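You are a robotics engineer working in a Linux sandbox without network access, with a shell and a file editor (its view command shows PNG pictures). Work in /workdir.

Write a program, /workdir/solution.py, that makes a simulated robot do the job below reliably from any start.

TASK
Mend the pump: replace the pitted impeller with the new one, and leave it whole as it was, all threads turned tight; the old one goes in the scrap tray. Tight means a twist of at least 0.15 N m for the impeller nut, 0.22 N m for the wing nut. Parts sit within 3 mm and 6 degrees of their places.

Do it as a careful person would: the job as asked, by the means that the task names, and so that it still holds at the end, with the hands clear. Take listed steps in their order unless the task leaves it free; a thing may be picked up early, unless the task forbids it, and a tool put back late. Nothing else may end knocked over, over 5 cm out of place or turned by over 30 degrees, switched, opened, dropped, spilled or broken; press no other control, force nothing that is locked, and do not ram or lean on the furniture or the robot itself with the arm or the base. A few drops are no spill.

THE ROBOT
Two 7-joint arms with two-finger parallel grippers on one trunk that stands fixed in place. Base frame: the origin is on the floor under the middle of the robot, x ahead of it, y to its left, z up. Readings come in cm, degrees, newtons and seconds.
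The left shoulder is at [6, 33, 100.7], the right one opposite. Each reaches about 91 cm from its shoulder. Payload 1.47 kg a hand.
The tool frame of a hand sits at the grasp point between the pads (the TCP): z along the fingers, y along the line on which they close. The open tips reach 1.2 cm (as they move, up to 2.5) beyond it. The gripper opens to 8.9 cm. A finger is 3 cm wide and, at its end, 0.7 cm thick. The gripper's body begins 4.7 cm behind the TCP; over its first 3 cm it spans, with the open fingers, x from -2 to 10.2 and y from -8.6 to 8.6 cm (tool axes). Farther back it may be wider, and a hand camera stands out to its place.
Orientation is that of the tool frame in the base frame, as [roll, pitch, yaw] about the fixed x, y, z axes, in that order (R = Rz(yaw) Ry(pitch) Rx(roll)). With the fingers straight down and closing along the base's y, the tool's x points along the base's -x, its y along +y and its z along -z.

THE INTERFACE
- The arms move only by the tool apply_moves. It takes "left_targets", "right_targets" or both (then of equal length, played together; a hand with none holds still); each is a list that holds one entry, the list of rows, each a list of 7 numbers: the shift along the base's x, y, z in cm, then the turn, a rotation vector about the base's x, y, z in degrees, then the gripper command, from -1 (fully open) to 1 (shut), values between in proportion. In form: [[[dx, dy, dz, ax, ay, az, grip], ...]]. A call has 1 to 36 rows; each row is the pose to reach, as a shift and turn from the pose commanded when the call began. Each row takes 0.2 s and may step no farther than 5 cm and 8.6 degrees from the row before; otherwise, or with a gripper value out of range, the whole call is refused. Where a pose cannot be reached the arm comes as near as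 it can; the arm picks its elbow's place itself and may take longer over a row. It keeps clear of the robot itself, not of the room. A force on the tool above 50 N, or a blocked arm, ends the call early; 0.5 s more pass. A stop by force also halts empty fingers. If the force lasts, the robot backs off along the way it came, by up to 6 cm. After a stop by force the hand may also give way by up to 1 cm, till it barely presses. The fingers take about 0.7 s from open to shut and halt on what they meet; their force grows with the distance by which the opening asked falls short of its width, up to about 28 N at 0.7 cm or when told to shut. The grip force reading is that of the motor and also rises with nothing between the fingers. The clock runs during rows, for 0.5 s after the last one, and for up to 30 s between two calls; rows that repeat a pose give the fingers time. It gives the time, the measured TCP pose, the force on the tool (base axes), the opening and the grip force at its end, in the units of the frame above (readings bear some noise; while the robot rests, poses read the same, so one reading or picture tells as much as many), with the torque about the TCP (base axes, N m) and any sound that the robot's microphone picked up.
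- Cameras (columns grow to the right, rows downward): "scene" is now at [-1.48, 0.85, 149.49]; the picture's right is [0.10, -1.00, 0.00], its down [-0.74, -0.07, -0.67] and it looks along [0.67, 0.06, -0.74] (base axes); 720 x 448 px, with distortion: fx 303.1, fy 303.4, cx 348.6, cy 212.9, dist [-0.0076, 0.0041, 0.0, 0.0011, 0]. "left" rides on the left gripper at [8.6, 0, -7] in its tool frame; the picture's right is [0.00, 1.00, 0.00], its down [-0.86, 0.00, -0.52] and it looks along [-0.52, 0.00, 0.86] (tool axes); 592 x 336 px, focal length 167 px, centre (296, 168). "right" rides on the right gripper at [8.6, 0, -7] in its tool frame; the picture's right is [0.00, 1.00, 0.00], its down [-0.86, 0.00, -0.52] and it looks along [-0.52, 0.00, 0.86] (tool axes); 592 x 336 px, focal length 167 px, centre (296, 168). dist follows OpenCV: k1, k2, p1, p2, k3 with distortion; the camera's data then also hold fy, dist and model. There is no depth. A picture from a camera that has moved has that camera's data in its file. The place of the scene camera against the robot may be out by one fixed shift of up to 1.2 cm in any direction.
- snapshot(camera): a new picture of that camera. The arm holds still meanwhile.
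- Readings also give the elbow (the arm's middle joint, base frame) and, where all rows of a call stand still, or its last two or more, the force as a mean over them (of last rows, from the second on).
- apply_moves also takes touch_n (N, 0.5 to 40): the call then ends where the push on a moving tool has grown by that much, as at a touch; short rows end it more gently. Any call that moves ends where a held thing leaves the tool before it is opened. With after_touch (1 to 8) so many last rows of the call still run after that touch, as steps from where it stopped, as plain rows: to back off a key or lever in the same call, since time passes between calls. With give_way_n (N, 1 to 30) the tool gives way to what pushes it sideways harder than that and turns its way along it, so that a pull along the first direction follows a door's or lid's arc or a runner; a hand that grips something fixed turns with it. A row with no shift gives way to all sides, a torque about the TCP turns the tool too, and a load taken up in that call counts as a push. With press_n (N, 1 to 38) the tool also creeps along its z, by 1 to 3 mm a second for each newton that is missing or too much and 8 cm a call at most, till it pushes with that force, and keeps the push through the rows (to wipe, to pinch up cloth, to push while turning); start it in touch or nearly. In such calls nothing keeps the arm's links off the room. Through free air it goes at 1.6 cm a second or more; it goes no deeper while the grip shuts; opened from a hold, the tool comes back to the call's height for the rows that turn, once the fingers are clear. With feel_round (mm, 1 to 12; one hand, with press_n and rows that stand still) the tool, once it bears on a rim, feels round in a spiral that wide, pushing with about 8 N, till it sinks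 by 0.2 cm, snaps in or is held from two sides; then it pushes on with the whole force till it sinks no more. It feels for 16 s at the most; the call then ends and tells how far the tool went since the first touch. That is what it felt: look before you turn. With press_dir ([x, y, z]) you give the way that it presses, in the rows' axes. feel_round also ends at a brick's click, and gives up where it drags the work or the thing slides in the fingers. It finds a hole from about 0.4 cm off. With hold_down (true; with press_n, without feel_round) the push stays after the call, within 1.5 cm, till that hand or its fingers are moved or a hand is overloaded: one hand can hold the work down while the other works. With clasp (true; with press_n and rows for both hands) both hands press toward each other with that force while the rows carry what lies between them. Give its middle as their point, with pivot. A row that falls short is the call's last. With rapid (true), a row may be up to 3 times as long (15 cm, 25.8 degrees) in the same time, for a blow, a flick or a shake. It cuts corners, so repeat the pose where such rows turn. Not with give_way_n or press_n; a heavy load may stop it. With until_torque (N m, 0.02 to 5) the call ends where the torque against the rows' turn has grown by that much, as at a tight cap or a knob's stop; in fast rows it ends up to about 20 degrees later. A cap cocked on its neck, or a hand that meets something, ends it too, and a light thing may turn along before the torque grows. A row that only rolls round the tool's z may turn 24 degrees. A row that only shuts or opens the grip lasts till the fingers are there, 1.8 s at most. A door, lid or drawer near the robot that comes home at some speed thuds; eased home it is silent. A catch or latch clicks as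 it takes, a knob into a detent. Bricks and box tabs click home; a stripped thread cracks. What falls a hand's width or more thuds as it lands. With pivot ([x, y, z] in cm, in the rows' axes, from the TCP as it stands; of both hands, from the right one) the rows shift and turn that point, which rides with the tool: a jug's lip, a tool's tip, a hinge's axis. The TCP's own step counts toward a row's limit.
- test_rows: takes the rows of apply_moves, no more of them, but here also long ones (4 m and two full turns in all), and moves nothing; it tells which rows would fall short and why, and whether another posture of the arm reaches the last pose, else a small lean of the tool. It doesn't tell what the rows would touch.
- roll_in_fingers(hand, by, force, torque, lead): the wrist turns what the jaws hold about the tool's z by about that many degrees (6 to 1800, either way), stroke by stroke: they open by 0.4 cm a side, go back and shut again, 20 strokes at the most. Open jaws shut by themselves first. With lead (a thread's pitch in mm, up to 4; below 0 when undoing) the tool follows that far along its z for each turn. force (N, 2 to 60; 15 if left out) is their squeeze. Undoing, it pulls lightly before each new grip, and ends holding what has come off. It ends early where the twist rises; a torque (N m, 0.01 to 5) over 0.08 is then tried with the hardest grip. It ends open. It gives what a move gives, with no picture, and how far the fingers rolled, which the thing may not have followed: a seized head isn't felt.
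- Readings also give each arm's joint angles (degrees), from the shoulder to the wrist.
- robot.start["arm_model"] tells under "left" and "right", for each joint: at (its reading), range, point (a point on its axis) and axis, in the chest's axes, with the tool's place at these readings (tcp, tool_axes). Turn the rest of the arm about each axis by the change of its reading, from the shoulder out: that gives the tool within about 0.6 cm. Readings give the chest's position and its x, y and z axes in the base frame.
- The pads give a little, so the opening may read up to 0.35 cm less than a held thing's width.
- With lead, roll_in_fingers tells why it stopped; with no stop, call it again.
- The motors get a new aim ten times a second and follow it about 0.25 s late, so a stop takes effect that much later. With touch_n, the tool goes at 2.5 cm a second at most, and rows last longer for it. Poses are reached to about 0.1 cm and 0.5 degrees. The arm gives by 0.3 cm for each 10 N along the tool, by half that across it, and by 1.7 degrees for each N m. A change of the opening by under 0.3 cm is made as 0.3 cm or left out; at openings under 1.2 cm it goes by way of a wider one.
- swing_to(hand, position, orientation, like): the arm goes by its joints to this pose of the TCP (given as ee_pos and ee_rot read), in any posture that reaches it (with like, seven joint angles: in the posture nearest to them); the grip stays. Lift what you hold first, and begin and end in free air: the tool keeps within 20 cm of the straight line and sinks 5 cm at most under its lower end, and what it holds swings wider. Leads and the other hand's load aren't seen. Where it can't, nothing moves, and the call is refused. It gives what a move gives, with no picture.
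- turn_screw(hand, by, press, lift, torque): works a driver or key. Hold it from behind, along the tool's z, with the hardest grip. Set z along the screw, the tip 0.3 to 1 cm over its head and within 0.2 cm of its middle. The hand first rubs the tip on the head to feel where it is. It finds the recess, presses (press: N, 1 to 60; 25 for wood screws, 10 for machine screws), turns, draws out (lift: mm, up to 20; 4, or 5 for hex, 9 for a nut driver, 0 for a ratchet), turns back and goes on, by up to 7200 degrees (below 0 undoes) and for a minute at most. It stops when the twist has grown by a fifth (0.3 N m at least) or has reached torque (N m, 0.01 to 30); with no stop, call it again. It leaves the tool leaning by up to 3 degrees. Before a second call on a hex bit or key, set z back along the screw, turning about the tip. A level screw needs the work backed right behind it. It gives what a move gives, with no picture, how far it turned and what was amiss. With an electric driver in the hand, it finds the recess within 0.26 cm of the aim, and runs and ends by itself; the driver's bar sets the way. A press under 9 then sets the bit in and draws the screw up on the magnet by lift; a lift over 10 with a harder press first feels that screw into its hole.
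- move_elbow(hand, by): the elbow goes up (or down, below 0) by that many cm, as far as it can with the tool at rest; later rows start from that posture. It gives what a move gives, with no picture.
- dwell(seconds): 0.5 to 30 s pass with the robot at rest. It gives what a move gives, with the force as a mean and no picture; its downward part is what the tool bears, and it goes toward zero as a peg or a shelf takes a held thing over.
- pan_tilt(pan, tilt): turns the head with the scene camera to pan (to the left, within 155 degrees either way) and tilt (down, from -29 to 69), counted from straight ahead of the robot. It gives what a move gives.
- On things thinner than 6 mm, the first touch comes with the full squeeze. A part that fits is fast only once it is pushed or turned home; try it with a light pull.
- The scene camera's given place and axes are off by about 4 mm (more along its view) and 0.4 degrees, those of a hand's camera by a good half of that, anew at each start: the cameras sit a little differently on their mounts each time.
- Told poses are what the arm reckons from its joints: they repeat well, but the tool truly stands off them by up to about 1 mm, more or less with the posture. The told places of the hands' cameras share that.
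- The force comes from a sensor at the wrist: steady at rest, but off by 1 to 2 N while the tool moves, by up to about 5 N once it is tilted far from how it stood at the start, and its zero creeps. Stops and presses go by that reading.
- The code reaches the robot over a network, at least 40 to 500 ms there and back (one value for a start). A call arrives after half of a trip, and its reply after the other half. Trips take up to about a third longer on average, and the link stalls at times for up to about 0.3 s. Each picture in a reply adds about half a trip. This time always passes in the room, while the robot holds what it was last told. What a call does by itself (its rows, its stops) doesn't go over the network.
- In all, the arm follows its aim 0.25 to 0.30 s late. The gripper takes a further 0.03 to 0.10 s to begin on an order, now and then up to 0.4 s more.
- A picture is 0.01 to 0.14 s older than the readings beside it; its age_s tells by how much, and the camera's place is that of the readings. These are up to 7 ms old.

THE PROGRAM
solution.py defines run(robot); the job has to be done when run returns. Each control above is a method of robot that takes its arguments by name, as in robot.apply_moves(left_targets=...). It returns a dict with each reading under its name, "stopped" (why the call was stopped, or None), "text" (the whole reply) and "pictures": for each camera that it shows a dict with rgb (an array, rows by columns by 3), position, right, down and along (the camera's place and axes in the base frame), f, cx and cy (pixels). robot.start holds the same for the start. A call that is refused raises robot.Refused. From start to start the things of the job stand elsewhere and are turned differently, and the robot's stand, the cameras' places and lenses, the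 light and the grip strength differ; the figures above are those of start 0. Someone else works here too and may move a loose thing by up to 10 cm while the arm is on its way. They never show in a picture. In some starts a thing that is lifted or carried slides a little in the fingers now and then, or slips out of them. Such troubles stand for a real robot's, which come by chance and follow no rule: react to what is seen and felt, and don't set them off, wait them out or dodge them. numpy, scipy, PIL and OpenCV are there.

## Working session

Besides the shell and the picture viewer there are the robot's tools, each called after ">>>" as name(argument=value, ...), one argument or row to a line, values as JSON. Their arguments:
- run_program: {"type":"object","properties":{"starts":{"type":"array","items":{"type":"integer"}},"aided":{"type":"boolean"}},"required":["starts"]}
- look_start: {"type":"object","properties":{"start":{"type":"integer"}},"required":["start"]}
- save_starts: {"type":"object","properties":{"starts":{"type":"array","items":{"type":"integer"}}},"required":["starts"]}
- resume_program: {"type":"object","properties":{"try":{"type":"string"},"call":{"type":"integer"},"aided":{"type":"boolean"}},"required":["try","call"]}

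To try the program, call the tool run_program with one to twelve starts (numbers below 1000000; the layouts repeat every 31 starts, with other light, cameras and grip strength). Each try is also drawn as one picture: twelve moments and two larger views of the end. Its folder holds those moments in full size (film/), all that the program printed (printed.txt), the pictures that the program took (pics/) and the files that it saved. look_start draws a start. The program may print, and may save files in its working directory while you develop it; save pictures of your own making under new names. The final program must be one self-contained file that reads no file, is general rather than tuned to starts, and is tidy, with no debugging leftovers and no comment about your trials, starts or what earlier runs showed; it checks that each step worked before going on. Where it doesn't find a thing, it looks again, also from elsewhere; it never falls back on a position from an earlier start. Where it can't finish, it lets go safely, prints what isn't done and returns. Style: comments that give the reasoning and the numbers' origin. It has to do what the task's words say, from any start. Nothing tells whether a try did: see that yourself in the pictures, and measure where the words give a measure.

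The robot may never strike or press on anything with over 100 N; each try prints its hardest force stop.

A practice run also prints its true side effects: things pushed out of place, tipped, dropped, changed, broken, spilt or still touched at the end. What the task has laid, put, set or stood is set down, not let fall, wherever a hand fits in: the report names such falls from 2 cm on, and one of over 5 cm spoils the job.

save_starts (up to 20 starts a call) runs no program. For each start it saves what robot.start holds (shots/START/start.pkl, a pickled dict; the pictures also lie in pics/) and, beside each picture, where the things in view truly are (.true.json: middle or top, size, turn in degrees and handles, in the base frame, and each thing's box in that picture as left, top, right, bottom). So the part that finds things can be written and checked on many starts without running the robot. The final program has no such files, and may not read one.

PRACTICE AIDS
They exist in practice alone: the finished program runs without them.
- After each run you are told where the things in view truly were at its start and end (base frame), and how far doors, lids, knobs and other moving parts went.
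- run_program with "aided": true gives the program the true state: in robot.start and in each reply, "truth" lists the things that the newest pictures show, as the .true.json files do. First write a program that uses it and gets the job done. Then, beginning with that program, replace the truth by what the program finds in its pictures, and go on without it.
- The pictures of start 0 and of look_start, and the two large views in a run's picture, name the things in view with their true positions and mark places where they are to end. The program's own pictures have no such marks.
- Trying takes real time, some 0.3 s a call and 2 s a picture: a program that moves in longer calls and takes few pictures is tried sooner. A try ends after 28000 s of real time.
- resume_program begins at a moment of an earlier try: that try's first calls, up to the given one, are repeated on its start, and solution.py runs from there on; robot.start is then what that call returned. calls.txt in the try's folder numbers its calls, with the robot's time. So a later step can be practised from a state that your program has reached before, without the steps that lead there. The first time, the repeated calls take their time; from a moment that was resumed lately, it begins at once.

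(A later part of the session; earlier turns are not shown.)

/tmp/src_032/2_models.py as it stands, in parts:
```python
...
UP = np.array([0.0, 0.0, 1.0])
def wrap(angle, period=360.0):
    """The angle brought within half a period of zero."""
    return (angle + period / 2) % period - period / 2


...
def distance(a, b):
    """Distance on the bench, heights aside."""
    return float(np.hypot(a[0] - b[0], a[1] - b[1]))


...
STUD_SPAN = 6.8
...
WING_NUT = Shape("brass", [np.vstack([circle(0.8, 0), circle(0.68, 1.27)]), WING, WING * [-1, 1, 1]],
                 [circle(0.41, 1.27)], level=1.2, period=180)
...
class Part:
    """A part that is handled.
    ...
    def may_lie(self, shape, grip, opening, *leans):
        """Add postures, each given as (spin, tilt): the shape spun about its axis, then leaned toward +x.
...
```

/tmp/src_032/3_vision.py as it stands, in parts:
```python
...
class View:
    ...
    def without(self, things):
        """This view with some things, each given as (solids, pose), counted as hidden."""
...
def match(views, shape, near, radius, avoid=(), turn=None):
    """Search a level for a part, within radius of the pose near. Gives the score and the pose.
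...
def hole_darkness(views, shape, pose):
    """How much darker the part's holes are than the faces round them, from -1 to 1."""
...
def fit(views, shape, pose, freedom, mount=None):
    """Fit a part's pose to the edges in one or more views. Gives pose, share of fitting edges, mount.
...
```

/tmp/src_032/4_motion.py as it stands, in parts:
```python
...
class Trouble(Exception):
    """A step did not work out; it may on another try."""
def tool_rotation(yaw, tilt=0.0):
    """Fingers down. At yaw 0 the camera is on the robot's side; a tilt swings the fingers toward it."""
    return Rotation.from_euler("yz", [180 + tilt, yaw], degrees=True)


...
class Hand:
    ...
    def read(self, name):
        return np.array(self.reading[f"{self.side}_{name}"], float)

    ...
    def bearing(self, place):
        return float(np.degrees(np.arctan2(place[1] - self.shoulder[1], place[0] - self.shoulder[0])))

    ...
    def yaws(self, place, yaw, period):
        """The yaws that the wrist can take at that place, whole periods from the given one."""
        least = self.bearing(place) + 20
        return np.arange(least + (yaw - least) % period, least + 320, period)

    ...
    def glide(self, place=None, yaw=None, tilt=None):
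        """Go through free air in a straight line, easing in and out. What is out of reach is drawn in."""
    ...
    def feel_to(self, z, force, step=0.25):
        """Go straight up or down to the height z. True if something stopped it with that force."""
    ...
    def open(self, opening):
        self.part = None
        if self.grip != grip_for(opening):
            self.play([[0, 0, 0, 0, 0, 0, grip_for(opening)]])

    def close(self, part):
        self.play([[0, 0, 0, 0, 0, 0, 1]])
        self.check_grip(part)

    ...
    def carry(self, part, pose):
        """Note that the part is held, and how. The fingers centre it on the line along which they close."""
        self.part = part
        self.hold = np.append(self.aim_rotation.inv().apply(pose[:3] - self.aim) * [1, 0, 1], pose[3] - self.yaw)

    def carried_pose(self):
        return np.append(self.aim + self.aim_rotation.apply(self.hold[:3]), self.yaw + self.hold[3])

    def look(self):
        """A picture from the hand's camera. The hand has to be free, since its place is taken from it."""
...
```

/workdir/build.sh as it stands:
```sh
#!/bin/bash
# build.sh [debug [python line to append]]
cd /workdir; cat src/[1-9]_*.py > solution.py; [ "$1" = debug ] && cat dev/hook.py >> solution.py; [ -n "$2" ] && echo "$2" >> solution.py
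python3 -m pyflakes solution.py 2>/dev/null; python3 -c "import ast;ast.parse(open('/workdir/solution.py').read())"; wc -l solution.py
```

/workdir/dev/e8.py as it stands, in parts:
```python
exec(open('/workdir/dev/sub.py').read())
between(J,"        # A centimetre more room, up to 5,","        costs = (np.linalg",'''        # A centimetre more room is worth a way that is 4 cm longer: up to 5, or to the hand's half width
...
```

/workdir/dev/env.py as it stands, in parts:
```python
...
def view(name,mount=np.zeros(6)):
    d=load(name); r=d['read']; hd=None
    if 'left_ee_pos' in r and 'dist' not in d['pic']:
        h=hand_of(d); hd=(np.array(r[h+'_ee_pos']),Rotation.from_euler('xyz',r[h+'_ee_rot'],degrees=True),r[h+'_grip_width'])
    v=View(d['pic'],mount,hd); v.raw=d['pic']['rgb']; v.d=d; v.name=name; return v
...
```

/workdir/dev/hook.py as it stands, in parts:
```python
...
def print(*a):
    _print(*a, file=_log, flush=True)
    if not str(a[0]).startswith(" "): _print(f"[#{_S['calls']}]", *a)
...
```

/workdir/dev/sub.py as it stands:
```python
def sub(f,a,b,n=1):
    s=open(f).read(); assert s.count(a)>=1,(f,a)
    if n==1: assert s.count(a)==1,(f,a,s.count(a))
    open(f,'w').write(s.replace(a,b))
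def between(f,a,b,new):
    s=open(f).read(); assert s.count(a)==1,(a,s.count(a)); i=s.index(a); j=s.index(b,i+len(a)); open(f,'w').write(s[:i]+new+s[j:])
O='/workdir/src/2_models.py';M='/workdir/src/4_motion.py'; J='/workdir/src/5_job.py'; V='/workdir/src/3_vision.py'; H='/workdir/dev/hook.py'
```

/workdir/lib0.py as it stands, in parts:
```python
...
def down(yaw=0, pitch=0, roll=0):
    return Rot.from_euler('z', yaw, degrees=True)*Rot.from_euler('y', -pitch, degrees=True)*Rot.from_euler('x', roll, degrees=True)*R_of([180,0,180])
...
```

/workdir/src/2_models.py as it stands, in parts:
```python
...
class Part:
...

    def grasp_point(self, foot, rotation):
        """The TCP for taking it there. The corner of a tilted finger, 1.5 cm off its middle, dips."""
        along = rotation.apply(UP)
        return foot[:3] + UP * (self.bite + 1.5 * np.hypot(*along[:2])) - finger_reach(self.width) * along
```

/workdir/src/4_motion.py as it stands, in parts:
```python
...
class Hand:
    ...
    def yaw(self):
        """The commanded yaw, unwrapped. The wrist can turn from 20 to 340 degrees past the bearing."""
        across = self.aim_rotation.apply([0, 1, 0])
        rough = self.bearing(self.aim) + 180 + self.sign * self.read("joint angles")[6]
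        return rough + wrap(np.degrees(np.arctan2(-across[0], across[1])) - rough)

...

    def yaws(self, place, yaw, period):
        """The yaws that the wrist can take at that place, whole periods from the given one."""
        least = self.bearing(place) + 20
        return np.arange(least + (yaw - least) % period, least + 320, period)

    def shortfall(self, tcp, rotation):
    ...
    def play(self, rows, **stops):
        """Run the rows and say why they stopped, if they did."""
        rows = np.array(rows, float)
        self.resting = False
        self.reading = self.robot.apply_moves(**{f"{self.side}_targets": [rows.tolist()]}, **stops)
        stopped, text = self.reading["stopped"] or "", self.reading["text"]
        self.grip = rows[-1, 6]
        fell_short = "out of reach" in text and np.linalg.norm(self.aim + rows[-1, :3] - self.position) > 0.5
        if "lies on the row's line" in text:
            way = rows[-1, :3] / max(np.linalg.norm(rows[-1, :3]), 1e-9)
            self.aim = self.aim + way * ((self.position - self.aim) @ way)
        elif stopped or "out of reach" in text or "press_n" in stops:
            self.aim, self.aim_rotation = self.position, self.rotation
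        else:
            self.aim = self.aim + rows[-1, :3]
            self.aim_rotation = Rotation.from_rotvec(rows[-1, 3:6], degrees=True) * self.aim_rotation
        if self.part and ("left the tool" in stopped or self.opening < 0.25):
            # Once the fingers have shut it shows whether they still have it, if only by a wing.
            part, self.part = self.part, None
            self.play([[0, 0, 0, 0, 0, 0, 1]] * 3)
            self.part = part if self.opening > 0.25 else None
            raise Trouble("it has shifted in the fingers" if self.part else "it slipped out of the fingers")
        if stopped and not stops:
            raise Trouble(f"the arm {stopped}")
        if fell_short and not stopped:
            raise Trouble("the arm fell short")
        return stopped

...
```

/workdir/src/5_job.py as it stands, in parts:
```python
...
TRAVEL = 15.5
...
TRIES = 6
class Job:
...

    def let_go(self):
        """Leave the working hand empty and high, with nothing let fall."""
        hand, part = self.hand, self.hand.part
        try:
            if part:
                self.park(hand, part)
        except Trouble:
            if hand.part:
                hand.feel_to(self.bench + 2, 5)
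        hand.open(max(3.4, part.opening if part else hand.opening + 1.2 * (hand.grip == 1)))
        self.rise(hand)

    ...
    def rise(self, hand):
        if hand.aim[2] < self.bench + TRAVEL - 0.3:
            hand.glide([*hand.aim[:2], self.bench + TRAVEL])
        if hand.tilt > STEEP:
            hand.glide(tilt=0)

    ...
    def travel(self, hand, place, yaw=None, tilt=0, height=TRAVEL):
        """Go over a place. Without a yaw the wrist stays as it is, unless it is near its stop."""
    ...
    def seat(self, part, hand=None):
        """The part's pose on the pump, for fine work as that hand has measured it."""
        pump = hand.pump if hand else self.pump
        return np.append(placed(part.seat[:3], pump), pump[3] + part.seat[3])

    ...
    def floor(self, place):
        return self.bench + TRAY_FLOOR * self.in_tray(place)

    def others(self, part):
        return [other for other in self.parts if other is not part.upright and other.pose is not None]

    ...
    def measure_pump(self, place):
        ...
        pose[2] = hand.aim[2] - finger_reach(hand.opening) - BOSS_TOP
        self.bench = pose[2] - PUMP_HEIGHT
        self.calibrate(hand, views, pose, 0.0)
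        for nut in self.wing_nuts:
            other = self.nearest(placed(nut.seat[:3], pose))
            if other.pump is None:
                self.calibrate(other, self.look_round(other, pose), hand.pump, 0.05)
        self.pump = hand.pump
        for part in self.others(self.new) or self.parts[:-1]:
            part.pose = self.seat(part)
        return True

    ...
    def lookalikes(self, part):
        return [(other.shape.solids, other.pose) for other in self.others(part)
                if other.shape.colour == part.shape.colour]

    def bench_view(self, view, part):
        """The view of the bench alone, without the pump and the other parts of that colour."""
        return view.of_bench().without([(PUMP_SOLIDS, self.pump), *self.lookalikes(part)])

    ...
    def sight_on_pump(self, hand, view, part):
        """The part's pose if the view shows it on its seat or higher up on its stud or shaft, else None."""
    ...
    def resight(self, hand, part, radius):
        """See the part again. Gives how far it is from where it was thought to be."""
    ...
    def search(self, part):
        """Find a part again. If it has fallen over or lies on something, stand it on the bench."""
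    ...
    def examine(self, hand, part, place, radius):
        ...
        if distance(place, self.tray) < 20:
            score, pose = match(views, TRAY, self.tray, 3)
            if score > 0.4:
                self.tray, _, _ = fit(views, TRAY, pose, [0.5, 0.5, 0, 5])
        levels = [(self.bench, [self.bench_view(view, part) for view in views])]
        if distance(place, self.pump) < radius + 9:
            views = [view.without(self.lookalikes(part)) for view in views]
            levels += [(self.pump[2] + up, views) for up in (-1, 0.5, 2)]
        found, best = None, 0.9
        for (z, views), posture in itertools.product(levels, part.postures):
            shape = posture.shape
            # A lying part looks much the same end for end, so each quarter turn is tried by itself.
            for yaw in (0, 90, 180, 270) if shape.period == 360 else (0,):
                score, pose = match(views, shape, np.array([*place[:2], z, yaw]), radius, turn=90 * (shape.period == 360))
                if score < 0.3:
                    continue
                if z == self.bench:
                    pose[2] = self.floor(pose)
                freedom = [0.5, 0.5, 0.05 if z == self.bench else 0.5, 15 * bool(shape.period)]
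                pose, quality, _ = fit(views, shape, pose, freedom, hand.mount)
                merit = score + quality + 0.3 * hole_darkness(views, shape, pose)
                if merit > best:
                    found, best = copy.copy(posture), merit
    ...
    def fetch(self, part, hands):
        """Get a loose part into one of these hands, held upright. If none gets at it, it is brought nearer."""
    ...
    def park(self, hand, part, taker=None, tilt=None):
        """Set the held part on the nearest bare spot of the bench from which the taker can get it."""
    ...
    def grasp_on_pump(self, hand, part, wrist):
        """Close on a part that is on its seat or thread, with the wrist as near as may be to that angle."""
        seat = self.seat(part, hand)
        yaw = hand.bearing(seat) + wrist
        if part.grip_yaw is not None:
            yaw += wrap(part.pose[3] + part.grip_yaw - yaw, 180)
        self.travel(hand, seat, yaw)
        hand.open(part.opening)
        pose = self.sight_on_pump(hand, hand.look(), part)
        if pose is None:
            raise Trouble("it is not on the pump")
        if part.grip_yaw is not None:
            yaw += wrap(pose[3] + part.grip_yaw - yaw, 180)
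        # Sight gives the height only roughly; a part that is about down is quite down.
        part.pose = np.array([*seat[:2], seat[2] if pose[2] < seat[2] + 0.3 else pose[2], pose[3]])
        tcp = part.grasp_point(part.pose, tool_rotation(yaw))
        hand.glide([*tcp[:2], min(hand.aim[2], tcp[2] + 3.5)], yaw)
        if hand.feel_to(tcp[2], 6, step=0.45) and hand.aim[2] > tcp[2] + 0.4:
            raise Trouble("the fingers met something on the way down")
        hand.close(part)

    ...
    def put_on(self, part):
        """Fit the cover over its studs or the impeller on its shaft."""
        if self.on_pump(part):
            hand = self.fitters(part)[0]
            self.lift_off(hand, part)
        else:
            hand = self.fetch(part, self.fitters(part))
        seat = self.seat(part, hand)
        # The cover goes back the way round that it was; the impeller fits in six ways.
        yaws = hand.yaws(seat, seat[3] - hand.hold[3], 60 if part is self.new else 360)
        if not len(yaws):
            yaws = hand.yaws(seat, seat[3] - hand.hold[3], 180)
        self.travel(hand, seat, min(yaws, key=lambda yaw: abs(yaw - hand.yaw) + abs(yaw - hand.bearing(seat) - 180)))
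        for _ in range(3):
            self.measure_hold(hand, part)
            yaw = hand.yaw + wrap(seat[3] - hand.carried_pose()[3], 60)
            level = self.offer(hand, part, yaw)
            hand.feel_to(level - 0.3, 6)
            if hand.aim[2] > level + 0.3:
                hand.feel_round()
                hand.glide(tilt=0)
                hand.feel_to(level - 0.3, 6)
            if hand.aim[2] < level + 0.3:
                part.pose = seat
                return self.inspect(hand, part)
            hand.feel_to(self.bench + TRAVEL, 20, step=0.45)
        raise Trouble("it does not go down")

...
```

```bash
cd /workdir && cat > dev/e9.py <<'EOF'
exec(open('/workdir/dev/sub.py').read())
sub(J,'''            if part:
                self.park(hand, part)
        except Trouble:
''','''            # What the fingers have closed on may be a stud or the shaft, which must not be pulled at.
            if part and not hand.feel_to(max(hand.aim[2], self.bench + TRAVEL), 8, step=0.45):
                self.park(hand, part)
        except (Trouble, self.robot.Refused):
''')
sub(M,'''            part, self.part = self.part, None
''','''            part, self.part = self.part, None
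            part.pose = self.carried_pose()
''')
sub(M,'''    def yaws(self, place, yaw, period):
        """The yaws that the wrist can take at that place, whole periods from the given one."""
        least = self.bearing(place) + 20
        return np.arange(least + (yaw - least) % period, least + 320, period)
''','''    def yaws(self, place, yaw, period, spare=20):
        """The yaws that the wrist can take at that place, whole periods from the given one."""
        least = self.bearing(place) + spare
        return np.arange(least + (yaw - least) % period, least + 360 - 2 * spare, period)
''')
sub(M,'''"""The commanded yaw, unwrapped. The wrist can turn from 20 to 340 degrees past the bearing."""''',
'''"""The commanded yaw, unwrapped. The wrist's stops lie 5 and 355 degrees past the bearing."""''')
sub(J,'''        yaws = hand.yaws(seat, seat[3] - hand.hold[3], 60 if part is self.new else 360)
''','''        yaws = hand.yaws(seat, seat[3] - hand.hold[3], 60 if part is self.new else 360, spare=15)
''')
sub(J,'''            for yaw in (0, 90, 180, 270) if shape.period == 360 else (0,):
                score, pose = match(views, shape, np.array([*place[:2], z, yaw]), radius, turn=90 * (shape.period == 360))
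''','''            for quarter in range(4 if shape.period == 360 else 1):
                near = np.array([*place[:2], z, last_yaw + 90 * quarter])
                score, pose = match(views, shape, near, radius, turn=90 if shape.period == 360 else None)
''')
sub(J,'''        found, best = None, 0.9
''','''        found, best = None, 0.9
        last_yaw = 0 if part.pose is None else part.pose[3]
''')
sub(J,'''        for part in self.others(self.new) or self.parts[:-1]:
''','''        for part in (*self.wing_nuts, self.cover, self.nut, self.old):
''')
EOF
python3 dev/e9.py; grep -n "\.pose" src/5_job.py | wc -l; sed -n 1,75p src/5_job.py
```

```text
54


# ----------------------------------------------------------------------------------------------
# The job
# ----------------------------------------------------------------------------------------------

# A workbench's usual height. It only serves to aim the first look; the true one is felt.
USUAL_BENCH = 74.0
# With the TCP this high over the bench, the fingers and what they hold pass over the pump.
TRAVEL = 15.5
# Leaning the fingers outward adds about 0.4 cm of reach for each degree.
TILTS = (0, 5, 10, 15, 20, 25)
# In a steep tilt the wrist passes its dead point, which works only with the whole arm in one plane.
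# Past the steepest, the gripper's body would meet the bench before the fingertips.
STEEP, STEEPEST = 30, 68
# The arm gives by this much under about 6 N: a pull that tells a free nut from one that is held.
PULL = 0.35
TRIES = 6


class Job:
    def __init__(self, robot):
        self.robot = robot
        self.hands = [Hand(robot, "left"), Hand(robot, "right")]
        self.hand = self.hands[0]  # the one at work
        self.wing_nuts = [Part("wing nut", WING_NUT, (x, 0, 0.9, 0), width=1.6, opening=4.6, bite=0.3,
                               grip_yaw=0, thread=0.81, tight=0.22) for x in (-STUD_SPAN, STUD_SPAN)]
        self.cover = Part("cover", COVER, (0, 0, 0, 0), width=4.22, opening=5.5, bite=1.66, grip_yaw=90)
        self.nut = Part("impeller nut", NUT, (0, 0, 1, 0), width=2.2, opening=3.4, bite=0.3, thread=0.65, tight=0.15)
        self.old = Part("pitted impeller", OLD_IMPELLER, (0, 0, -1.6, 0), width=2.2, opening=3.8, bite=1.24)
        self.new = Part("new impeller", NEW_IMPELLER, (0, 0, -1.6, 0), width=2.2, opening=3.8, bite=1.24)
        self.parts = [*self.wing_nuts, self.cover, self.nut, self.old, self.new]
        for nut in self.wing_nuts:
            nut.may_lie(WING_NUT, 1, 3, (0, 0))
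            nut.may_lie(WING_NUT, 1.5, 5.2, (90, 97))
        self.cover.may_lie(COVER, 2.4, 6.2, (0, 0), *[(spin, tilt) for spin in (0, 45, 90, 135) for tilt in (9, 18)])
        self.nut.may_lie(NUT, 1, 3.6, (0, 0))
        self.nut.may_lie(WHOLE_NUT, 1.4, 3.6, (0, 57), (0, 90))
        self.nut.may_lie(NUT_FOOT, 0.6, 3.6, (0, 180))
        for impeller in self.old, self.new:
            impeller.may_lie(impeller.shape, 1.94, 4.2, (0, 0), (0, 14), (0, 28))
        self.bench = USUAL_BENCH
        self.pump = self.tray = self.map = None
        self.leaflet = np.empty((0, 3))

    def run(self):
        steps = [("find the pump, the tray and the new impeller", self.survey, None),
                 *[("take off a wing nut", self.take_off, nut) for nut in self.wing_nuts],
                 ("take off the cover", self.take_off, self.cover),
                 ("see how the impeller sits on its shaft", self.read_shaft, None),
                 ("take off the impeller nut", self.take_off, self.nut),
                 ("put the pitted impeller in the scrap tray", self.scrap, self.old),
                 ("fit the new impeller", self.put_on, self.new),
                 ("tighten the impeller nut", self.screw_on, self.nut),
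                 ("fit the cover", self.put_on, self.cover),
                 *[("tighten a wing nut", self.screw_on, nut) for nut in self.wing_nuts]]
        while steps and self.insist(*steps[0]):
            steps.pop(0)
        self.insist("take the hands away", self.withdraw, None)
        print("Not done: " + "; ".join(step[0] for step in steps) + "." if steps else "The pump is mended.")

    def insist(self, name, step, part):
        """Try a step until it has worked. After a trouble the part is set down and looked for anew."""
        for attempt in range(TRIES):
            try:
                if attempt:
                    self.let_go()
                if attempt and part:
                    self.search(part)
                step(part) if part else step()
                return True
            except (Trouble, self.robot.Refused) as trouble:
                print(f"Trouble in the step '{name}': {trouble}.")
        return False
```

```bash
cd /workdir && cat > dev/e10.py <<'EOF'
exec(open('/workdir/dev/sub.py').read())
sub(J,'''        self.wing_nuts = [Part("wing nut"''','''        # Seats and threads are measured on the pump. A wing nut is taken by its body, with the wings
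        # between the fingers; the cover by its boss; an impeller by its hub, over the vanes.
        self.wing_nuts = [Part("wing nut"''')
sub(J,'''        for nut in self.wing_nuts:
            nut.may_lie(WING_NUT, 1, 3, (0, 0))
''','''        # Each part can come to rest in only a few ways: upright, on its side, on the edges of two of
        # its steps (57 degrees for the nut), on its head, or propped up on something.
        for nut in self.wing_nuts:
            nut.may_lie(WING_NUT, 1, 3, (0, 0))
''')
EOF
python3 dev/e10.py; ./build.sh; awk 'length>120{print FILENAME": "FNR": "length}' src/*; grep -n "\.name\b" src/*; sed -n '/def search/,/# Taking the pump apart/p' src/5_job.py
```

```text
1542 solution.py
src/2_models.py:114:        self.name, self.shape, self.seat = name, shape, np.array(seat, float)
    def search(self, part):
        """Find a part again. If it has fallen over or lies on something, stand it on the bench."""
        for _ in range(6):
            found = self.find(part)
            part.pose = found.pose
            misplaced = part.pose[2] > self.bench + 0.7 or (self.in_tray(part.pose) and part is not self.old)
            if found is part or not (found.tilt or misplaced):
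                return
            self.rescue(found)
        raise Trouble("it does not come to stand")

    def find(self, part):
        """Gives the part itself if it is on its stud or shaft, else the posture in which it lies."""
        for hand, place in self.haunts(part):
            if part.pose is not None and hand.pump is not None and distance(place, self.seat(part)) < 2:
                self.travel(hand, place)
                hand.open(FULL_OPENING)
                pose = self.sight_on_pump(hand, hand.look(), part)
                if pose is not None:
                    part.pose = pose
                    return part
            found = self.examine(hand, part, place, 13)
            if found and (part is self.nut or distance(found.pose, place) > 4):
                found = self.examine(self.nearest(found.pose), part, found.pose, 2)
            if found:
                return found
        raise Trouble("it is not to be found")

    def haunts(self, part):
        """Where to look: under the hand, on the pump, where the head sees the part's like, then all over."""
        if not self.hand.resting:
            yield self.hand, self.hand.aim
        yield self.fitters(part)[0], self.seat(part)
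        view, avoid = self.bench_view(next(self.overviews()), part), []
        for _ in range(3):
            _, pose = match([view], part.shape, np.array([*self.pump[:2], self.bench, 0]), 40, avoid)
            avoid.append((pose, 8))
            yield self.nearest(pose), pose
        for y in (-48, -32, -16, 0, 16, 32, 48):
            for x in (-10, 4) if y % 32 else (4, -10):
                place = self.pump[:2] + [x, y]
                yield self.nearest(place), place

    def examine(self, hand, part, place, radius):
        """The posture in which views from all round show the part within radius of a place, or None."""
        # Which end of the impeller nut is its collar shows only from close by.
        low = np.append(place[:2], self.bench + 8)
        close = radius < 3 and part is self.nut and all(
            clearance(low, tool_rotation(yaw), 4, self.obstacles(part)) > 0.5 for yaw in range(0, 360, 20))
        views = self.look_round(hand, place, 4, 8) if close else self.look_round(hand, place)
        if distance(place, self.tray) < 20:
            score, pose = match(views, TRAY, self.tray, 3)
            if score > 0.4:
                self.tray, _, _ = fit(views, TRAY, pose, [0.5, 0.5, 0, 5])
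        levels = [(self.bench, [self.bench_view(view, part) for view in views])]
        if distance(place, self.pump) < radius + 9:
            views = [view.without(self.lookalikes(part)) for view in views]
            levels += [(self.pump[2] + up, views) for up in (-1, 0.5, 2)]
        found, best = None, 0.9
        last_yaw = 0 if part.pose is None else part.pose[3]
        for (z, views), posture in itertools.product(levels, part.postures):
            shape = posture.shape
            # A lying part looks much the same end for end, so each quarter turn is tried by itself.
            for quarter in range(4 if shape.period == 360 else 1):
                near = np.array([*place[:2], z, last_yaw + 90 * quarter])
                score, pose = match(views, shape, near, radius, turn=90 if shape.period == 360 else None)
                if score < 0.3:
                    continue
                if z == self.bench:
                    pose[2] = self.floor(pose)
                freedom = [0.5, 0.5, 0.05 if z == self.bench else 0.5, 15 * bool(shape.period)]
                pose, quality, _ = fit(views, shape, pose, freedom, hand.mount)
                merit = score + quality + 0.3 * hole_darkness(views, shape, pose)
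                if merit > best:
                    found, best = copy.copy(posture), merit
                    found.pose = pose
        return found

    # Taking and leaving loose parts -----------------------------------------------------------

    def pick_up(self, hand, part, tilts=(0,)):
        """Take a loose part. Someone may move it meanwhile, so it is seen again at each stage of the way."""
        for _ in range(4):
            stance = self.stance(hand, part, part.pose, tilts)
            if stance is None:
                break
            tcp, yaw, tilt = stance
            self.travel(hand, tcp, yaw, tilt)
            hand.open(part.opening)
            if self.resight(hand, part, 13) > 1.5:
                continue
            # Down to where the tips are still over every part, then by feel, then a last small correction.
            for up, radius, slack in ((4.5, 13, 0.8), (0, 3, 0.5), (None, 0, 0)):
                if part.grip_yaw is not None:
                    yaw += wrap(part.pose[3] + part.grip_yaw - yaw, 180)
                tcp = part.grasp_point(part.pose, tool_rotation(yaw, tilt))
                hand.glide(tcp + UP * (0 if up is None else 4.5), yaw)
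                if up is None:
                    hand.close(part)
                    hand.carry(part, part.pose)
                    self.rise(hand)
                    return
                if (up == 0 and hand.feel_to(tcp[2], 6, step=0.45)) or self.resight(hand, part, radius) > slack:
                    break
        raise Trouble("the hand found no way to it")

    def fetch(self, part, hands):
        """Get a loose part into one of these hands, held upright. If none gets at it, it is brought nearer."""
        if not any(self.stance(hand, part, part.pose, TILTS) for hand in self.hands):
            hemmed_in = copy.copy(part.postures[0])
            hemmed_in.pose = part.pose
            self.rescue(hemmed_in)
            self.search(part)
        hand = next((hand for hand in hands if self.stance(hand, part, part.pose)), None)
        if hand is None:
            able = [hand for hand in self.hands if self.stance(hand, part, part.pose, TILTS)]
            helper, hand = self.nearest(part.pose, able), hands[0]
            self.pick_up(helper, part, TILTS)
            self.park(helper, part, hand)
        self.pick_up(hand, part)
        return hand

    def rescue(self, part):
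        """Take a part in whatever posture it lies, and leave it in the open, turned toward upright."""
        offset = part.pose[:3] - self.pump[:3]
        if part.upright is self.nut and distance(part.pose, self.pump) < 3.6 and offset[2] < -0.3:
            # In the housing the fingers fit only astride a radius, between hub and wall and over the vanes.
            angle = np.degrees(np.arctan2(offset[1], offset[0]))
            part.pose = np.array([*(self.pump[:2] + 2.15 * heading(angle)), self.pump[2] - 1.4, angle])
            part.opening, part.bite, part.grip_yaw, part.tilt = 2.9, 0.8, 0, 0
        # Where there is no room for the proper grip, any grip will do to get it into the open. The
        # hand's outline is generous, so a stance that seems too tight is still worth feeling for.
        anyhow = copy.copy(part)
        anyhow.grip_yaw, anyhow.tilt = None, 0
        anyhow.opening = max(part.opening, 5.2 * (part.upright in self.wing_nuts))
        hands = sorted(self.hands, key=lambda hand: distance(hand.shoulder, part.pose))
        for least, part, hand in itertools.product((0, -0.6, -1.5), (part, anyhow), hands):
            stance = self.stance(hand, part, part.pose, (-20, -10, 0, 10, 20), least)
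            if stance:
                break
        else:
            raise Trouble("the hand finds no way to it")
        tcp, yaw, tilt = stance
        self.travel(hand, tcp, yaw, tilt, height=max(TRAVEL, tcp[2] - self.bench + 4.5))
        hand.open(part.opening)
        hand.feel_to(tcp[2], 5)
        hand.carry(part, part.pose)
        hand.play([[0, 0, 0, 0, 0, 0, 1]])
        if hand.feel_to(hand.aim[2] + 4, 15, step=0.45):
            hand.part = None
            raise Trouble("it sticks")
        if part.tilt > 45:
            # Tilting the hand brings the foot down, at the fingers' edge. The part rocks the rest of the way.
            tilt, hand.hold[0] = min(tilt + part.tilt, STEEPEST), -1.5
        self.park(hand, part, tilt=tilt)

    def park(self, hand, part, taker=None, tilt=None):
        """Set the held part on the nearest bare spot of the bench from which the taker can get it."""
        self.rise(hand)
        view = self.overview()
        score, tray = match([view], TRAY, self.tray, 14)
        if score > 0.4 and distance(tray, self.tray) > 3:
            self.tray = tray
        bench = BenchMap(view, self.bench, self.map)
        places = bench.places[::3, ::3].reshape(-1, 2)
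        room, inland = bench.space(places)
        # The head's picture is off by up to 2 cm, and may miss small parts or those behind the arm.
        for pose, radius in [(self.pump, 8.7), *[(point, 1) for point in placed(TRAY_RIM, self.tray)],
                             *[(other.pose, other.shape.radius + 2) for other in self.others(part)]]:
            room = np.minimum(room, np.linalg.norm(places - pose[:2], axis=1) - radius)
        # A centimetre more room is worth a way that is 4 cm longer: up to 5, or to the hand's half width
        # for a part that may need any grip. From near the edge, what falls may end on the floor.
        margins = np.minimum(room - part.shape.radius, 5 if part is part.upright else 9)
        costs = (np.linalg.norm(places - hand.aim[:2], axis=1) - 4 * margins - 1.2 * np.minimum(inland, 16)
                 + 0.3 * np.linalg.norm(places - hand.shoulder[:2], axis=1))
        for i in sorted(np.flatnonzero(margins >= 1), key=costs.__getitem__):
            foot, least = np.array([*places[i], self.bench, 0]), min(0.6 * margins[i], 2)
            if (taker or hand).shortfall(foot[:3] + 8 * UP, tool_rotation(0)) > -2:
                continue
            stance = self.stance(hand, part, foot, (hand.tilt if tilt is None else tilt,), least, held=True)
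            if stance:
                foot[3] = stance[1] + hand.hold[3]
                if part is not part.upright or self.stance(taker or hand, part, foot, least=least):
                    return self.set_down(hand, part, stance, self.bench)
        raise Trouble("there is no room to set it down")

    def set_down(self, hand, part, stance, floor):
        tcp, yaw, tilt = stance
        self.travel(hand, tcp, yaw, tilt)
        hand.glide(tcp + 4.5 * UP)
        # The force reading wavers by 2 N on the move, so an early stop is tried again, harder. A part that
        # has slid in the fingers lands a little early; anything that could be in the way is higher than that.
        if all(hand.feel_to(tcp[2] - 0.6, force) and hand.aim[2] > tcp[2] + 1.4 for force in (2.5, 5)):
            raise Trouble("something is in the way")
        part.pose = hand.carried_pose()
        part.pose[2] = floor
        hand.open(part.opening)
        hand.glide(hand.aim + 5 * UP)
        if part is part.upright:
            self.resight(hand, part, 4)

    # Taking the pump apart --------------------------------------------------------------------
```

```bash
cd /workdir && cat > dev/t32.py <<'EOF'
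import re,sys,glob,collections
for r in sorted(sum([glob.glob('/workdir/runs/'+a+'*') for a in sys.argv[1:]],[])):
    L=open(r+'/log.txt').read().split('\n'); S=collections.defaultdict(list); m=None
    for l in L:
        a=re.match(r'\s+match v(\d+) (.*?)/(\d+) near .* -> (\S+) ',l)
        if a: m=float(a[4])
        a=re.match(r'\s+fit v(\d+) (.*?)/(\d+) from .* -> \[(.*?)\] q (\S+)',l)
        if a: S[int(a[1]),a[2]].append((round(m+float(a[5]),2),int(a[3]),round(float(a[4].split()[2]),1)))
    for k,v in S.items():
        b={}
        for s,t,z in sorted(v): b[t]=(s,z)
        print(r[14:],k,sorted([(s,t,z) for t,(s,z) in b.items()],reverse=True))
EOF
python3 dev/t32.py 032 031
```

```text
031_start17 (42, 'cover') [(1.53, 9, 74.1), (1.37, 0, 74.1), (1.26, 18, 74.0)]
031_start17 (46, 'cover') [(1.53, 9, 74.1), (1.36, 0, 74.1), (1.19, 18, 74.0)]
031_start17 (51, 'cover') [(1.72, 0, 74.1), (1.43, 9, 74.0), (1.11, 18, 74.0)]
031_start17 (71, 'new impeller') [(1.81, 0, 81.3), (1.33, 14, 80.1), (1.02, 28, 80.3)]
031_start17 (76, 'new impeller') [(1.91, 0, 74.1), (1.55, 14, 74.1), (1.15, 28, 74.1)]
031_start17 (98, 'new impeller') [(0.35, 0, 74.1), (0.34, 28, 74.1), (0.34, 14, 74.1)]
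031_start17 (116, 'new impeller') [(0.35, 14, 74.1), (0.35, 0, 74.1), (0.34, 28, 74.1)]
031_start17 (134, 'new impeller') [(0.35, 0, 74.1), (0.34, 28, 74.1), (0.34, 14, 74.1)]
031_start28 (40, 'cover') [(1.81, 0, 74.1), (1.28, 9, 74.1), (1.14, 18, 74.1)]
031_start28 (44, 'cover') [(1.84, 0, 74.1), (1.35, 9, 74.1), (1.18, 18, 74.1)]
031_start28 (49, 'cover') [(1.84, 0, 74.1), (1.37, 9, 74.1), (1.14, 18, 74.1)]
031_start28 (64, 'new impeller') [(1.69, 0, 81.6), (1.29, 14, 80.4), (0.96, 28, 80.2)]
031_start28 (69, 'new impeller') [(1.87, 0, 74.1), (1.47, 14, 74.1), (1.17, 28, 74.1)]
031_start28 (84, 'new impeller') [(0.95, 28, 74.1), (0.95, 14, 74.1), (0.49, 0, 79.7)]
031_start28 (88, 'new impeller') [(1.26, 14, 74.1), (1.04, 28, 74.1), (0.75, 0, 74.1)]
031_start28 (92, 'new impeller') [(1.25, 14, 74.1), (1.04, 28, 74.1), (0.72, 0, 74.1)]
031_start28 (96, 'new impeller') [(1.24, 14, 74.1), (1.04, 28, 74.1), (0.74, 0, 74.1)]
031_start3 (28, 'cover') [(1.59, 0, 74.1), (1.35, 9, 74.1), (1.2, 18, 74.1)]
031_start3 (32, 'cover') [(1.67, 0, 74.1), (1.49, 9, 74.1), (1.18, 18, 74.1)]
031_start3 (44, 'cover') [(0.31, 18, 74.1)]
031_start3 (54, 'cover') [(0.32, 18, 74.1)]
031_start3 (58, 'cover') [(0.67, 18, 74.1), (0.64, 9, 74.1), (0.63, 0, 74.1)]
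031_start3 (62, 'cover') [(0.67, 9, 74.1), (0.65, 18, 74.1), (0.62, 0, 74.1)]
031_start3 (72, 'cover') [(0.31, 18, 74.1)]
031_start3 (76, 'cover') [(0.68, 18, 74.1), (0.64, 9, 74.1), (0.62, 0, 74.1)]
031_start3 (80, 'cover') [(0.68, 9, 74.1), (0.65, 18, 74.1), (0.61, 0, 74.1)]
031_start3 (90, 'cover') [(0.32, 18, 74.1)]
031_start3 (94, 'cover') [(0.67, 18, 74.1), (0.64, 9, 74.1), (0.63, 0, 74.1)]
031_start3 (109, 'new impeller') [(1.86, 0, 81.4), (1.28, 14, 80.2), (0.99, 28, 79.9)]
031_start3 (114, 'new impeller') [(1.9, 0, 74.1), (1.52, 14, 74.1), (1.21, 28, 74.1)]
031_start3 (127, 'new impeller') [(1.8, 0, 81.4), (1.33, 14, 80.5), (0.99, 28, 80.1)]
031_start3 (132, 'new impeller') [(1.89, 0, 74.1), (1.52, 14, 74.1), (1.18, 28, 74.1)]
032_start0 (31, 'new impeller') [(1.91, 0, 74.0), (1.53, 14, 74.0), (1.2, 28, 74.0)]
032_start10 (28, 'new impeller') [(1.86, 0, 74.1), (1.53, 14, 74.1), (1.18, 28, 74.1)]
032_start10 (55, 'wing nut') [(1.74, 97, 74.1), (0.92, 0, 74.1)]
032_start10 (59, 'wing nut') [(1.7, 97, 74.1), (1.02, 0, 74.1)]
032_start10 (63, 'wing nut') [(1.67, 97, 74.1), (1.03, 0, 74.1)]
032_start10 (68, 'wing nut') [(1.58, 0, 74.1), (0.89, 97, 74.1)]
032_start11 (46, 'wing nut') [(1.66, 0, 74.0), (0.88, 97, 74.0)]
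032_start32 (37, 'impeller nut') [(1.67, 180, 74.1), (1.65, 0, 74.1), (1.51, 57, 74.1), (1.44, 90, 74.1)]
032_start32 (41, 'impeller nut') [(1.51, 180, 74.1), (1.4, 0, 74.1), (1.28, 90, 74.0), (1.25, 57, 74.1)]
032_start32 (46, 'impeller nut') [(1.39, 90, 74.1), (1.37, 57, 74.1), (1.25, 0, 74.1), (1.2, 180, 74.1)]
032_start32 (50, 'impeller nut') [(1.44, 90, 74.1), (1.33, 57, 74.1), (1.31, 0, 74.1), (1.25, 180, 74.1)]
032_start32 (55, 'impeller nut') [(1.7, 0, 74.1), (1.57, 180, 74.1), (1.51, 90, 74.1), (1.45, 57, 74.1)]
032_start32 (59, 'impeller nut') [(1.62, 0, 74.1), (1.39, 180, 74.1), (1.28, 90, 74.1), (1.26, 57, 74.1)]
032_start60 (21, 'cover') [(1.83, 0, 74.0), (1.46, 9, 74.0), (1.13, 18, 74.0)]
032_start7 (36, 'impeller nut') [(1.62, 0, 74.1), (1.55, 57, 74.1), (1.51, 90, 74.1), (1.46, 180, 74.1)]
032_start7 (40, 'impeller nut') [(1.58, 0, 74.1), (1.55, 90, 74.1), (1.47, 57, 74.1), (1.39, 180, 74.1)]
032_start9 (50, 'wing nut') [(1.67, 0, 74.1), (0.91, 97, 74.1)]
```

```bash
cd /workdir && cat > dev/e11.py <<'EOF'
exec(open('/workdir/dev/sub.py').read())
sub(O,'''    def grasp_point(self, foot, rotation):''','''    def hand_yaw(self, near):
        """The yaw for taking it as it stands that is nearest to the given one."""
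        return near if self.grip_yaw is None else near + wrap(self.pose[3] + self.grip_yaw - near, 180)

    def grasp_point(self, foot, rotation):''')
between(J,"            # Down to where the tips are still over every part,","    def fetch(",'''            # Down to where the tips are still over every part, then by feel, then a last small correction.
            self.line_up(hand, part, 4.5)
            if self.resight(hand, part, 13) > 0.8:
                continue
            level = self.line_up(hand, part, 4.5)
            if hand.feel_to(level, 6, step=0.45) or self.resight(hand, part, 3) > 0.5:
                continue
            self.line_up(hand, part, 0)
            hand.close(part)
            hand.carry(part, part.pose)
            return self.rise(hand)
        raise Trouble("the hand finds no way to it")

    def line_up(self, hand, part, up):
        """Go to that height over the part's grasp. Gives the TCP's height for the grasp itself."""
        yaw = part.hand_yaw(hand.yaw)
        tcp = part.grasp_point(part.pose, tool_rotation(yaw, hand.tilt))
        hand.glide(tcp + up * UP, yaw)
        return tcp[2]

''')
between(J,"        yaw = hand.bearing(seat) + wrist\n","        if hand.feel_to(tcp[2], 6, step=0.45) and",'''        self.travel(hand, seat, part.hand_yaw(hand.bearing(seat) + wrist))
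        hand.open(part.opening)
        pose = self.sight_on_pump(hand, hand.look(), part)
        if pose is None:
            raise Trouble("it is not on the pump")
        # Sight gives the height only roughly; a part that is about down is quite down.
        part.pose = np.array([*seat[:2], seat[2] if pose[2] < seat[2] + 0.3 else pose[2], pose[3]])
        level = self.line_up(hand, part, 3.5)
''')
sub(J,"        if hand.feel_to(tcp[2], 6, step=0.45) and hand.aim[2] > tcp[2] + 0.4:","        if hand.feel_to(level, 6, step=0.45) and hand.aim[2] > level + 0.4:")
between(J,"        self.wing_nuts = [Part(","        self.cover = Part(",'''        self.wing_nuts = [Part(name, WING_NUT, (x, 0, 0.9, 0), width=1.6, opening=4.6, bite=0.3,
                               grip_yaw=0, thread=0.81, tight=0.22)
                          for name, x in (("first wing nut", -STUD_SPAN), ("second wing nut", STUD_SPAN))]
''')
between(J,'''        steps = [("find the pump''',"    def let_go(",'''        steps = [("find the pump, the tray and the new impeller", self.survey, None),
                 *[("take off", self.take_off, part) for part in (*self.wing_nuts, self.cover)],
                 ("see how the impeller sits on its shaft", self.read_shaft, None),
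                 ("take off", self.take_off, self.nut),
                 ("scrap", self.scrap, self.old),
                 ("fit", self.put_on, self.new),
                 ("screw on", self.screw_on, self.nut),
                 ("fit", self.put_on, self.cover),
                 *[("screw on", self.screw_on, nut) for nut in self.wing_nuts]]
        steps = [(f"{verb} the {part.name}" if part else verb, step, part) for verb, step, part in steps]
        while steps and self.insist(*steps[0]):
            steps.pop(0)
        if not self.insist("take the hands away", self.withdraw):
            steps.append(("take the hands away",))
        print("Not done: " + "; ".join(step[0] for step in steps) + "." if steps else "The pump is mended.")

    def insist(self, name, step, part=None):
        """Try a step until it has worked. After a trouble the part is set down and looked for anew."""
        for attempt in range(TRIES):
            try:
                if attempt:
                    self.let_go()
                if attempt and part:
                    self.search(part)
                if part:
                    step(part)
                else:
                    step()
                return True
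            except (Trouble, self.robot.Refused) as trouble:
                print(f"Trouble in the step '{name}': {trouble}.")
        return False

''')
between(J,"        levels = [(self.bench, [self.bench_view","    # Taking and leaving loose",'''        found = self.sight_postures(hand, [self.bench_view(view, part) for view in views],
                                    part, np.append(place[:2], self.bench), radius)
        if distance(place, self.pump) < radius + 9:
            # It may lie in the housing, on the rim or the cover, or on something higher still.
            views = [view.without(self.lookalikes(part)) for view in views]
            for up in (-1, 0.5, 2):
                found += self.sight_postures(hand, views, part, np.append(place[:2], self.pump[2] + up), radius)
        # A clean sight of the right posture has a merit of 1.5 to 2, a chance likeness one under 0.9.
        return max([(0.9, None), *found], key=lambda entry: entry[0])[1]

    def sight_postures(self, hand, views, part, place, radius):
        """Each posture of the part that the views show on the place's level, with its merit."""
        found, on_bench = [], place[2] == self.bench
        last_yaw = 0 if part.pose is None else part.pose[3]
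        for posture in part.postures:
            shape = posture.shape
            # A lying part looks much the same end for end, so each quarter turn is tried by itself.
            quarters, turn = (4, 90) if shape.period == 360 else (1, None)
            for quarter in range(quarters):
                score, pose = match(views, shape, np.append(place, last_yaw + 90 * quarter), radius, turn=turn)
                if score > 0.3:
                    if on_bench:
                        pose[2] = self.floor(pose)
                    freedom = [0.5, 0.5, 0.05 if on_bench else 0.5, 15 * bool(shape.period)]
                    lying = copy.copy(posture)
                    lying.pose, quality, _ = fit(views, shape, pose, freedom, hand.mount)
                    found.append((score + quality + 0.3 * hole_darkness(views, shape, lying.pose), lying))
        return found

''')
EOF
python3 dev/e11.py; ./build.sh; awk 'length>120{print FILENAME": "FNR": "length}' src/*; sed -n '/def grasp_on_pump/,/def lift_off/p' src/5_job.py
```

```text
1555 solution.py
    def grasp_on_pump(self, hand, part, wrist):
        """Close on a part that is on its seat or thread, with the wrist as near as may be to that angle."""
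        seat = self.seat(part, hand)
        self.travel(hand, seat, part.hand_yaw(hand.bearing(seat) + wrist))
        hand.open(part.opening)
        pose = self.sight_on_pump(hand, hand.look(), part)
        if pose is None:
            raise Trouble("it is not on the pump")
        # Sight gives the height only roughly; a part that is about down is quite down.
        part.pose = np.array([*seat[:2], seat[2] if pose[2] < seat[2] + 0.3 else pose[2], pose[3]])
        level = self.line_up(hand, part, 3.5)
        if hand.feel_to(level, 6, step=0.45) and hand.aim[2] > level + 0.4:
            raise Trouble("the fingers met something on the way down")
        hand.close(part)

    def lift_off(self, hand, part):
```

```bash
cd /workdir && ./build.sh debug
```

```text
1626 solution.py
```

>>> run_program(
  starts=[9,60,32],
  aided=true,
)

```text
start 9: the program ran to its end; ended at 1043 s after 429 calls; force stops 0; side effects: none; picture: runs/033_start9/film.png
truly, at the start (base frame, cm): new impeller middle [57.4, -2.0, 75.3], turned -79.0 degrees; pump cover middle [68.0, 0.0, 83.2], turned -90.0 degrees; wing nut middle [68.0, 6.8, 83.4], turned -90.0 degrees; wing nut middle [68.0, -6.8, 83.4], turned -90.0 degrees; scrap tray top [71.5, 26.8, 74.4], turned -124.0 degrees
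truly, at the end (base frame, cm): pump cover middle [68.1, 0.0, 83.2], turned -90.0 degrees; impeller nut middle [68.0, 0.0, 83.2], turned -59.0 degrees; wing nut middle [68.0, 6.8, 83.4], turned 79.0 degrees; wing nut middle [68.0, -6.8, 83.4], turned 120.0 degrees; pitted impeller middle [71.7, 27.1, 75.7], turned -90.0 degrees; scrap tray top [71.5, 26.8, 74.4], turned -124.0 degrees; scrap tray middle [71.5, 26.8, 75.5], turned -124.0 degrees
[#429] The pump is mended.
[#429] END t 1042.6

start 60: the program ran to its end; ended at 1049 s after 465 calls; force stops 0; side effects: none; picture: runs/033_start60/film.png
truly, at the start (base frame, cm): new impeller middle [58.0, -4.3, 75.3], turned -69.0 degrees; pump cover middle [68.0, -5.0, 83.2], turned -90.0 degrees; wing nut middle [68.0, 1.8, 83.4], turned -90.0 degrees; wing nut middle [68.0, -11.8, 83.4], turned -90.0 degrees; scrap tray top [66.9, 21.2, 74.4], turned -52.0 degrees
truly, at the end (base frame, cm): pump cover middle [68.0, -5.0, 83.2], turned -90.0 degrees; impeller nut middle [68.0, -5.0, 83.2], turned 32.0 degrees; wing nut middle [68.0, 1.8, 83.4], turned 79.0 degrees; wing nut middle [68.0, -11.8, 83.4], turned 117.0 degrees; pitted impeller middle [67.1, 21.0, 75.7], turned 180.0 degrees; scrap tray top [66.9, 21.2, 74.4], turned -52.0 degrees; scrap tray middle [66.9, 21.2, 75.5], turned -52.0 degrees
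[#113] Trouble in the step 'take off the second wing nut': it slipped out of the fingers.
[#465] The pump is mended.
[#465] END t 1048.9

start 32: the program ran to its end; ended at 1082 s after 491 calls; force stops 0; side effects: none; picture: runs/033_start32/film.png
truly, at the start (base frame, cm): new impeller middle [72.8, -17.4, 75.3], turned 173.0 degrees; pump cover middle [68.0, 10.0, 83.2], turned -90.0 degrees; wing nut middle [68.0, 16.8, 83.4], turned -90.0 degrees; wing nut middle [68.0, 3.2, 83.4], turned -90.0 degrees; scrap tray top [63.6, 30.2, 74.4], turned -115.0 degrees; scrap tray middle [63.6, 30.2, 75.5], turned -115.0 degrees
truly, at the end (base frame, cm): pump cover middle [67.9, 10.0, 83.2], turned -90.0 degrees; impeller nut middle [68.0, 10.0, 83.2], turned -43.0 degrees; wing nut middle [68.0, 16.8, 83.4], turned 87.0 degrees; wing nut middle [68.0, 3.2, 83.4], turned 72.0 degrees; pitted impeller middle [63.7, 30.0, 75.7], turned -90.0 degrees; scrap tray top [63.6, 30.2, 74.4], turned -115.0 degrees; scrap tray middle [63.6, 30.2, 75.5], turned -115.0 degrees
[#187] Trouble in the step 'fit the new impeller': it slipped out of the fingers.
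[#219] Trouble in the step 'fit the new impeller': it slipped out of the fingers.
[#491] The pump is mended.
[#491] END t 1081.7
```

```bash
cd /workdir && ./build.sh && cp -r src /tmp/src_034 && grep -n -i "truth\|debug\|pickle\|open(\"" solution.py | head
```

```text
1555 solution.py
```

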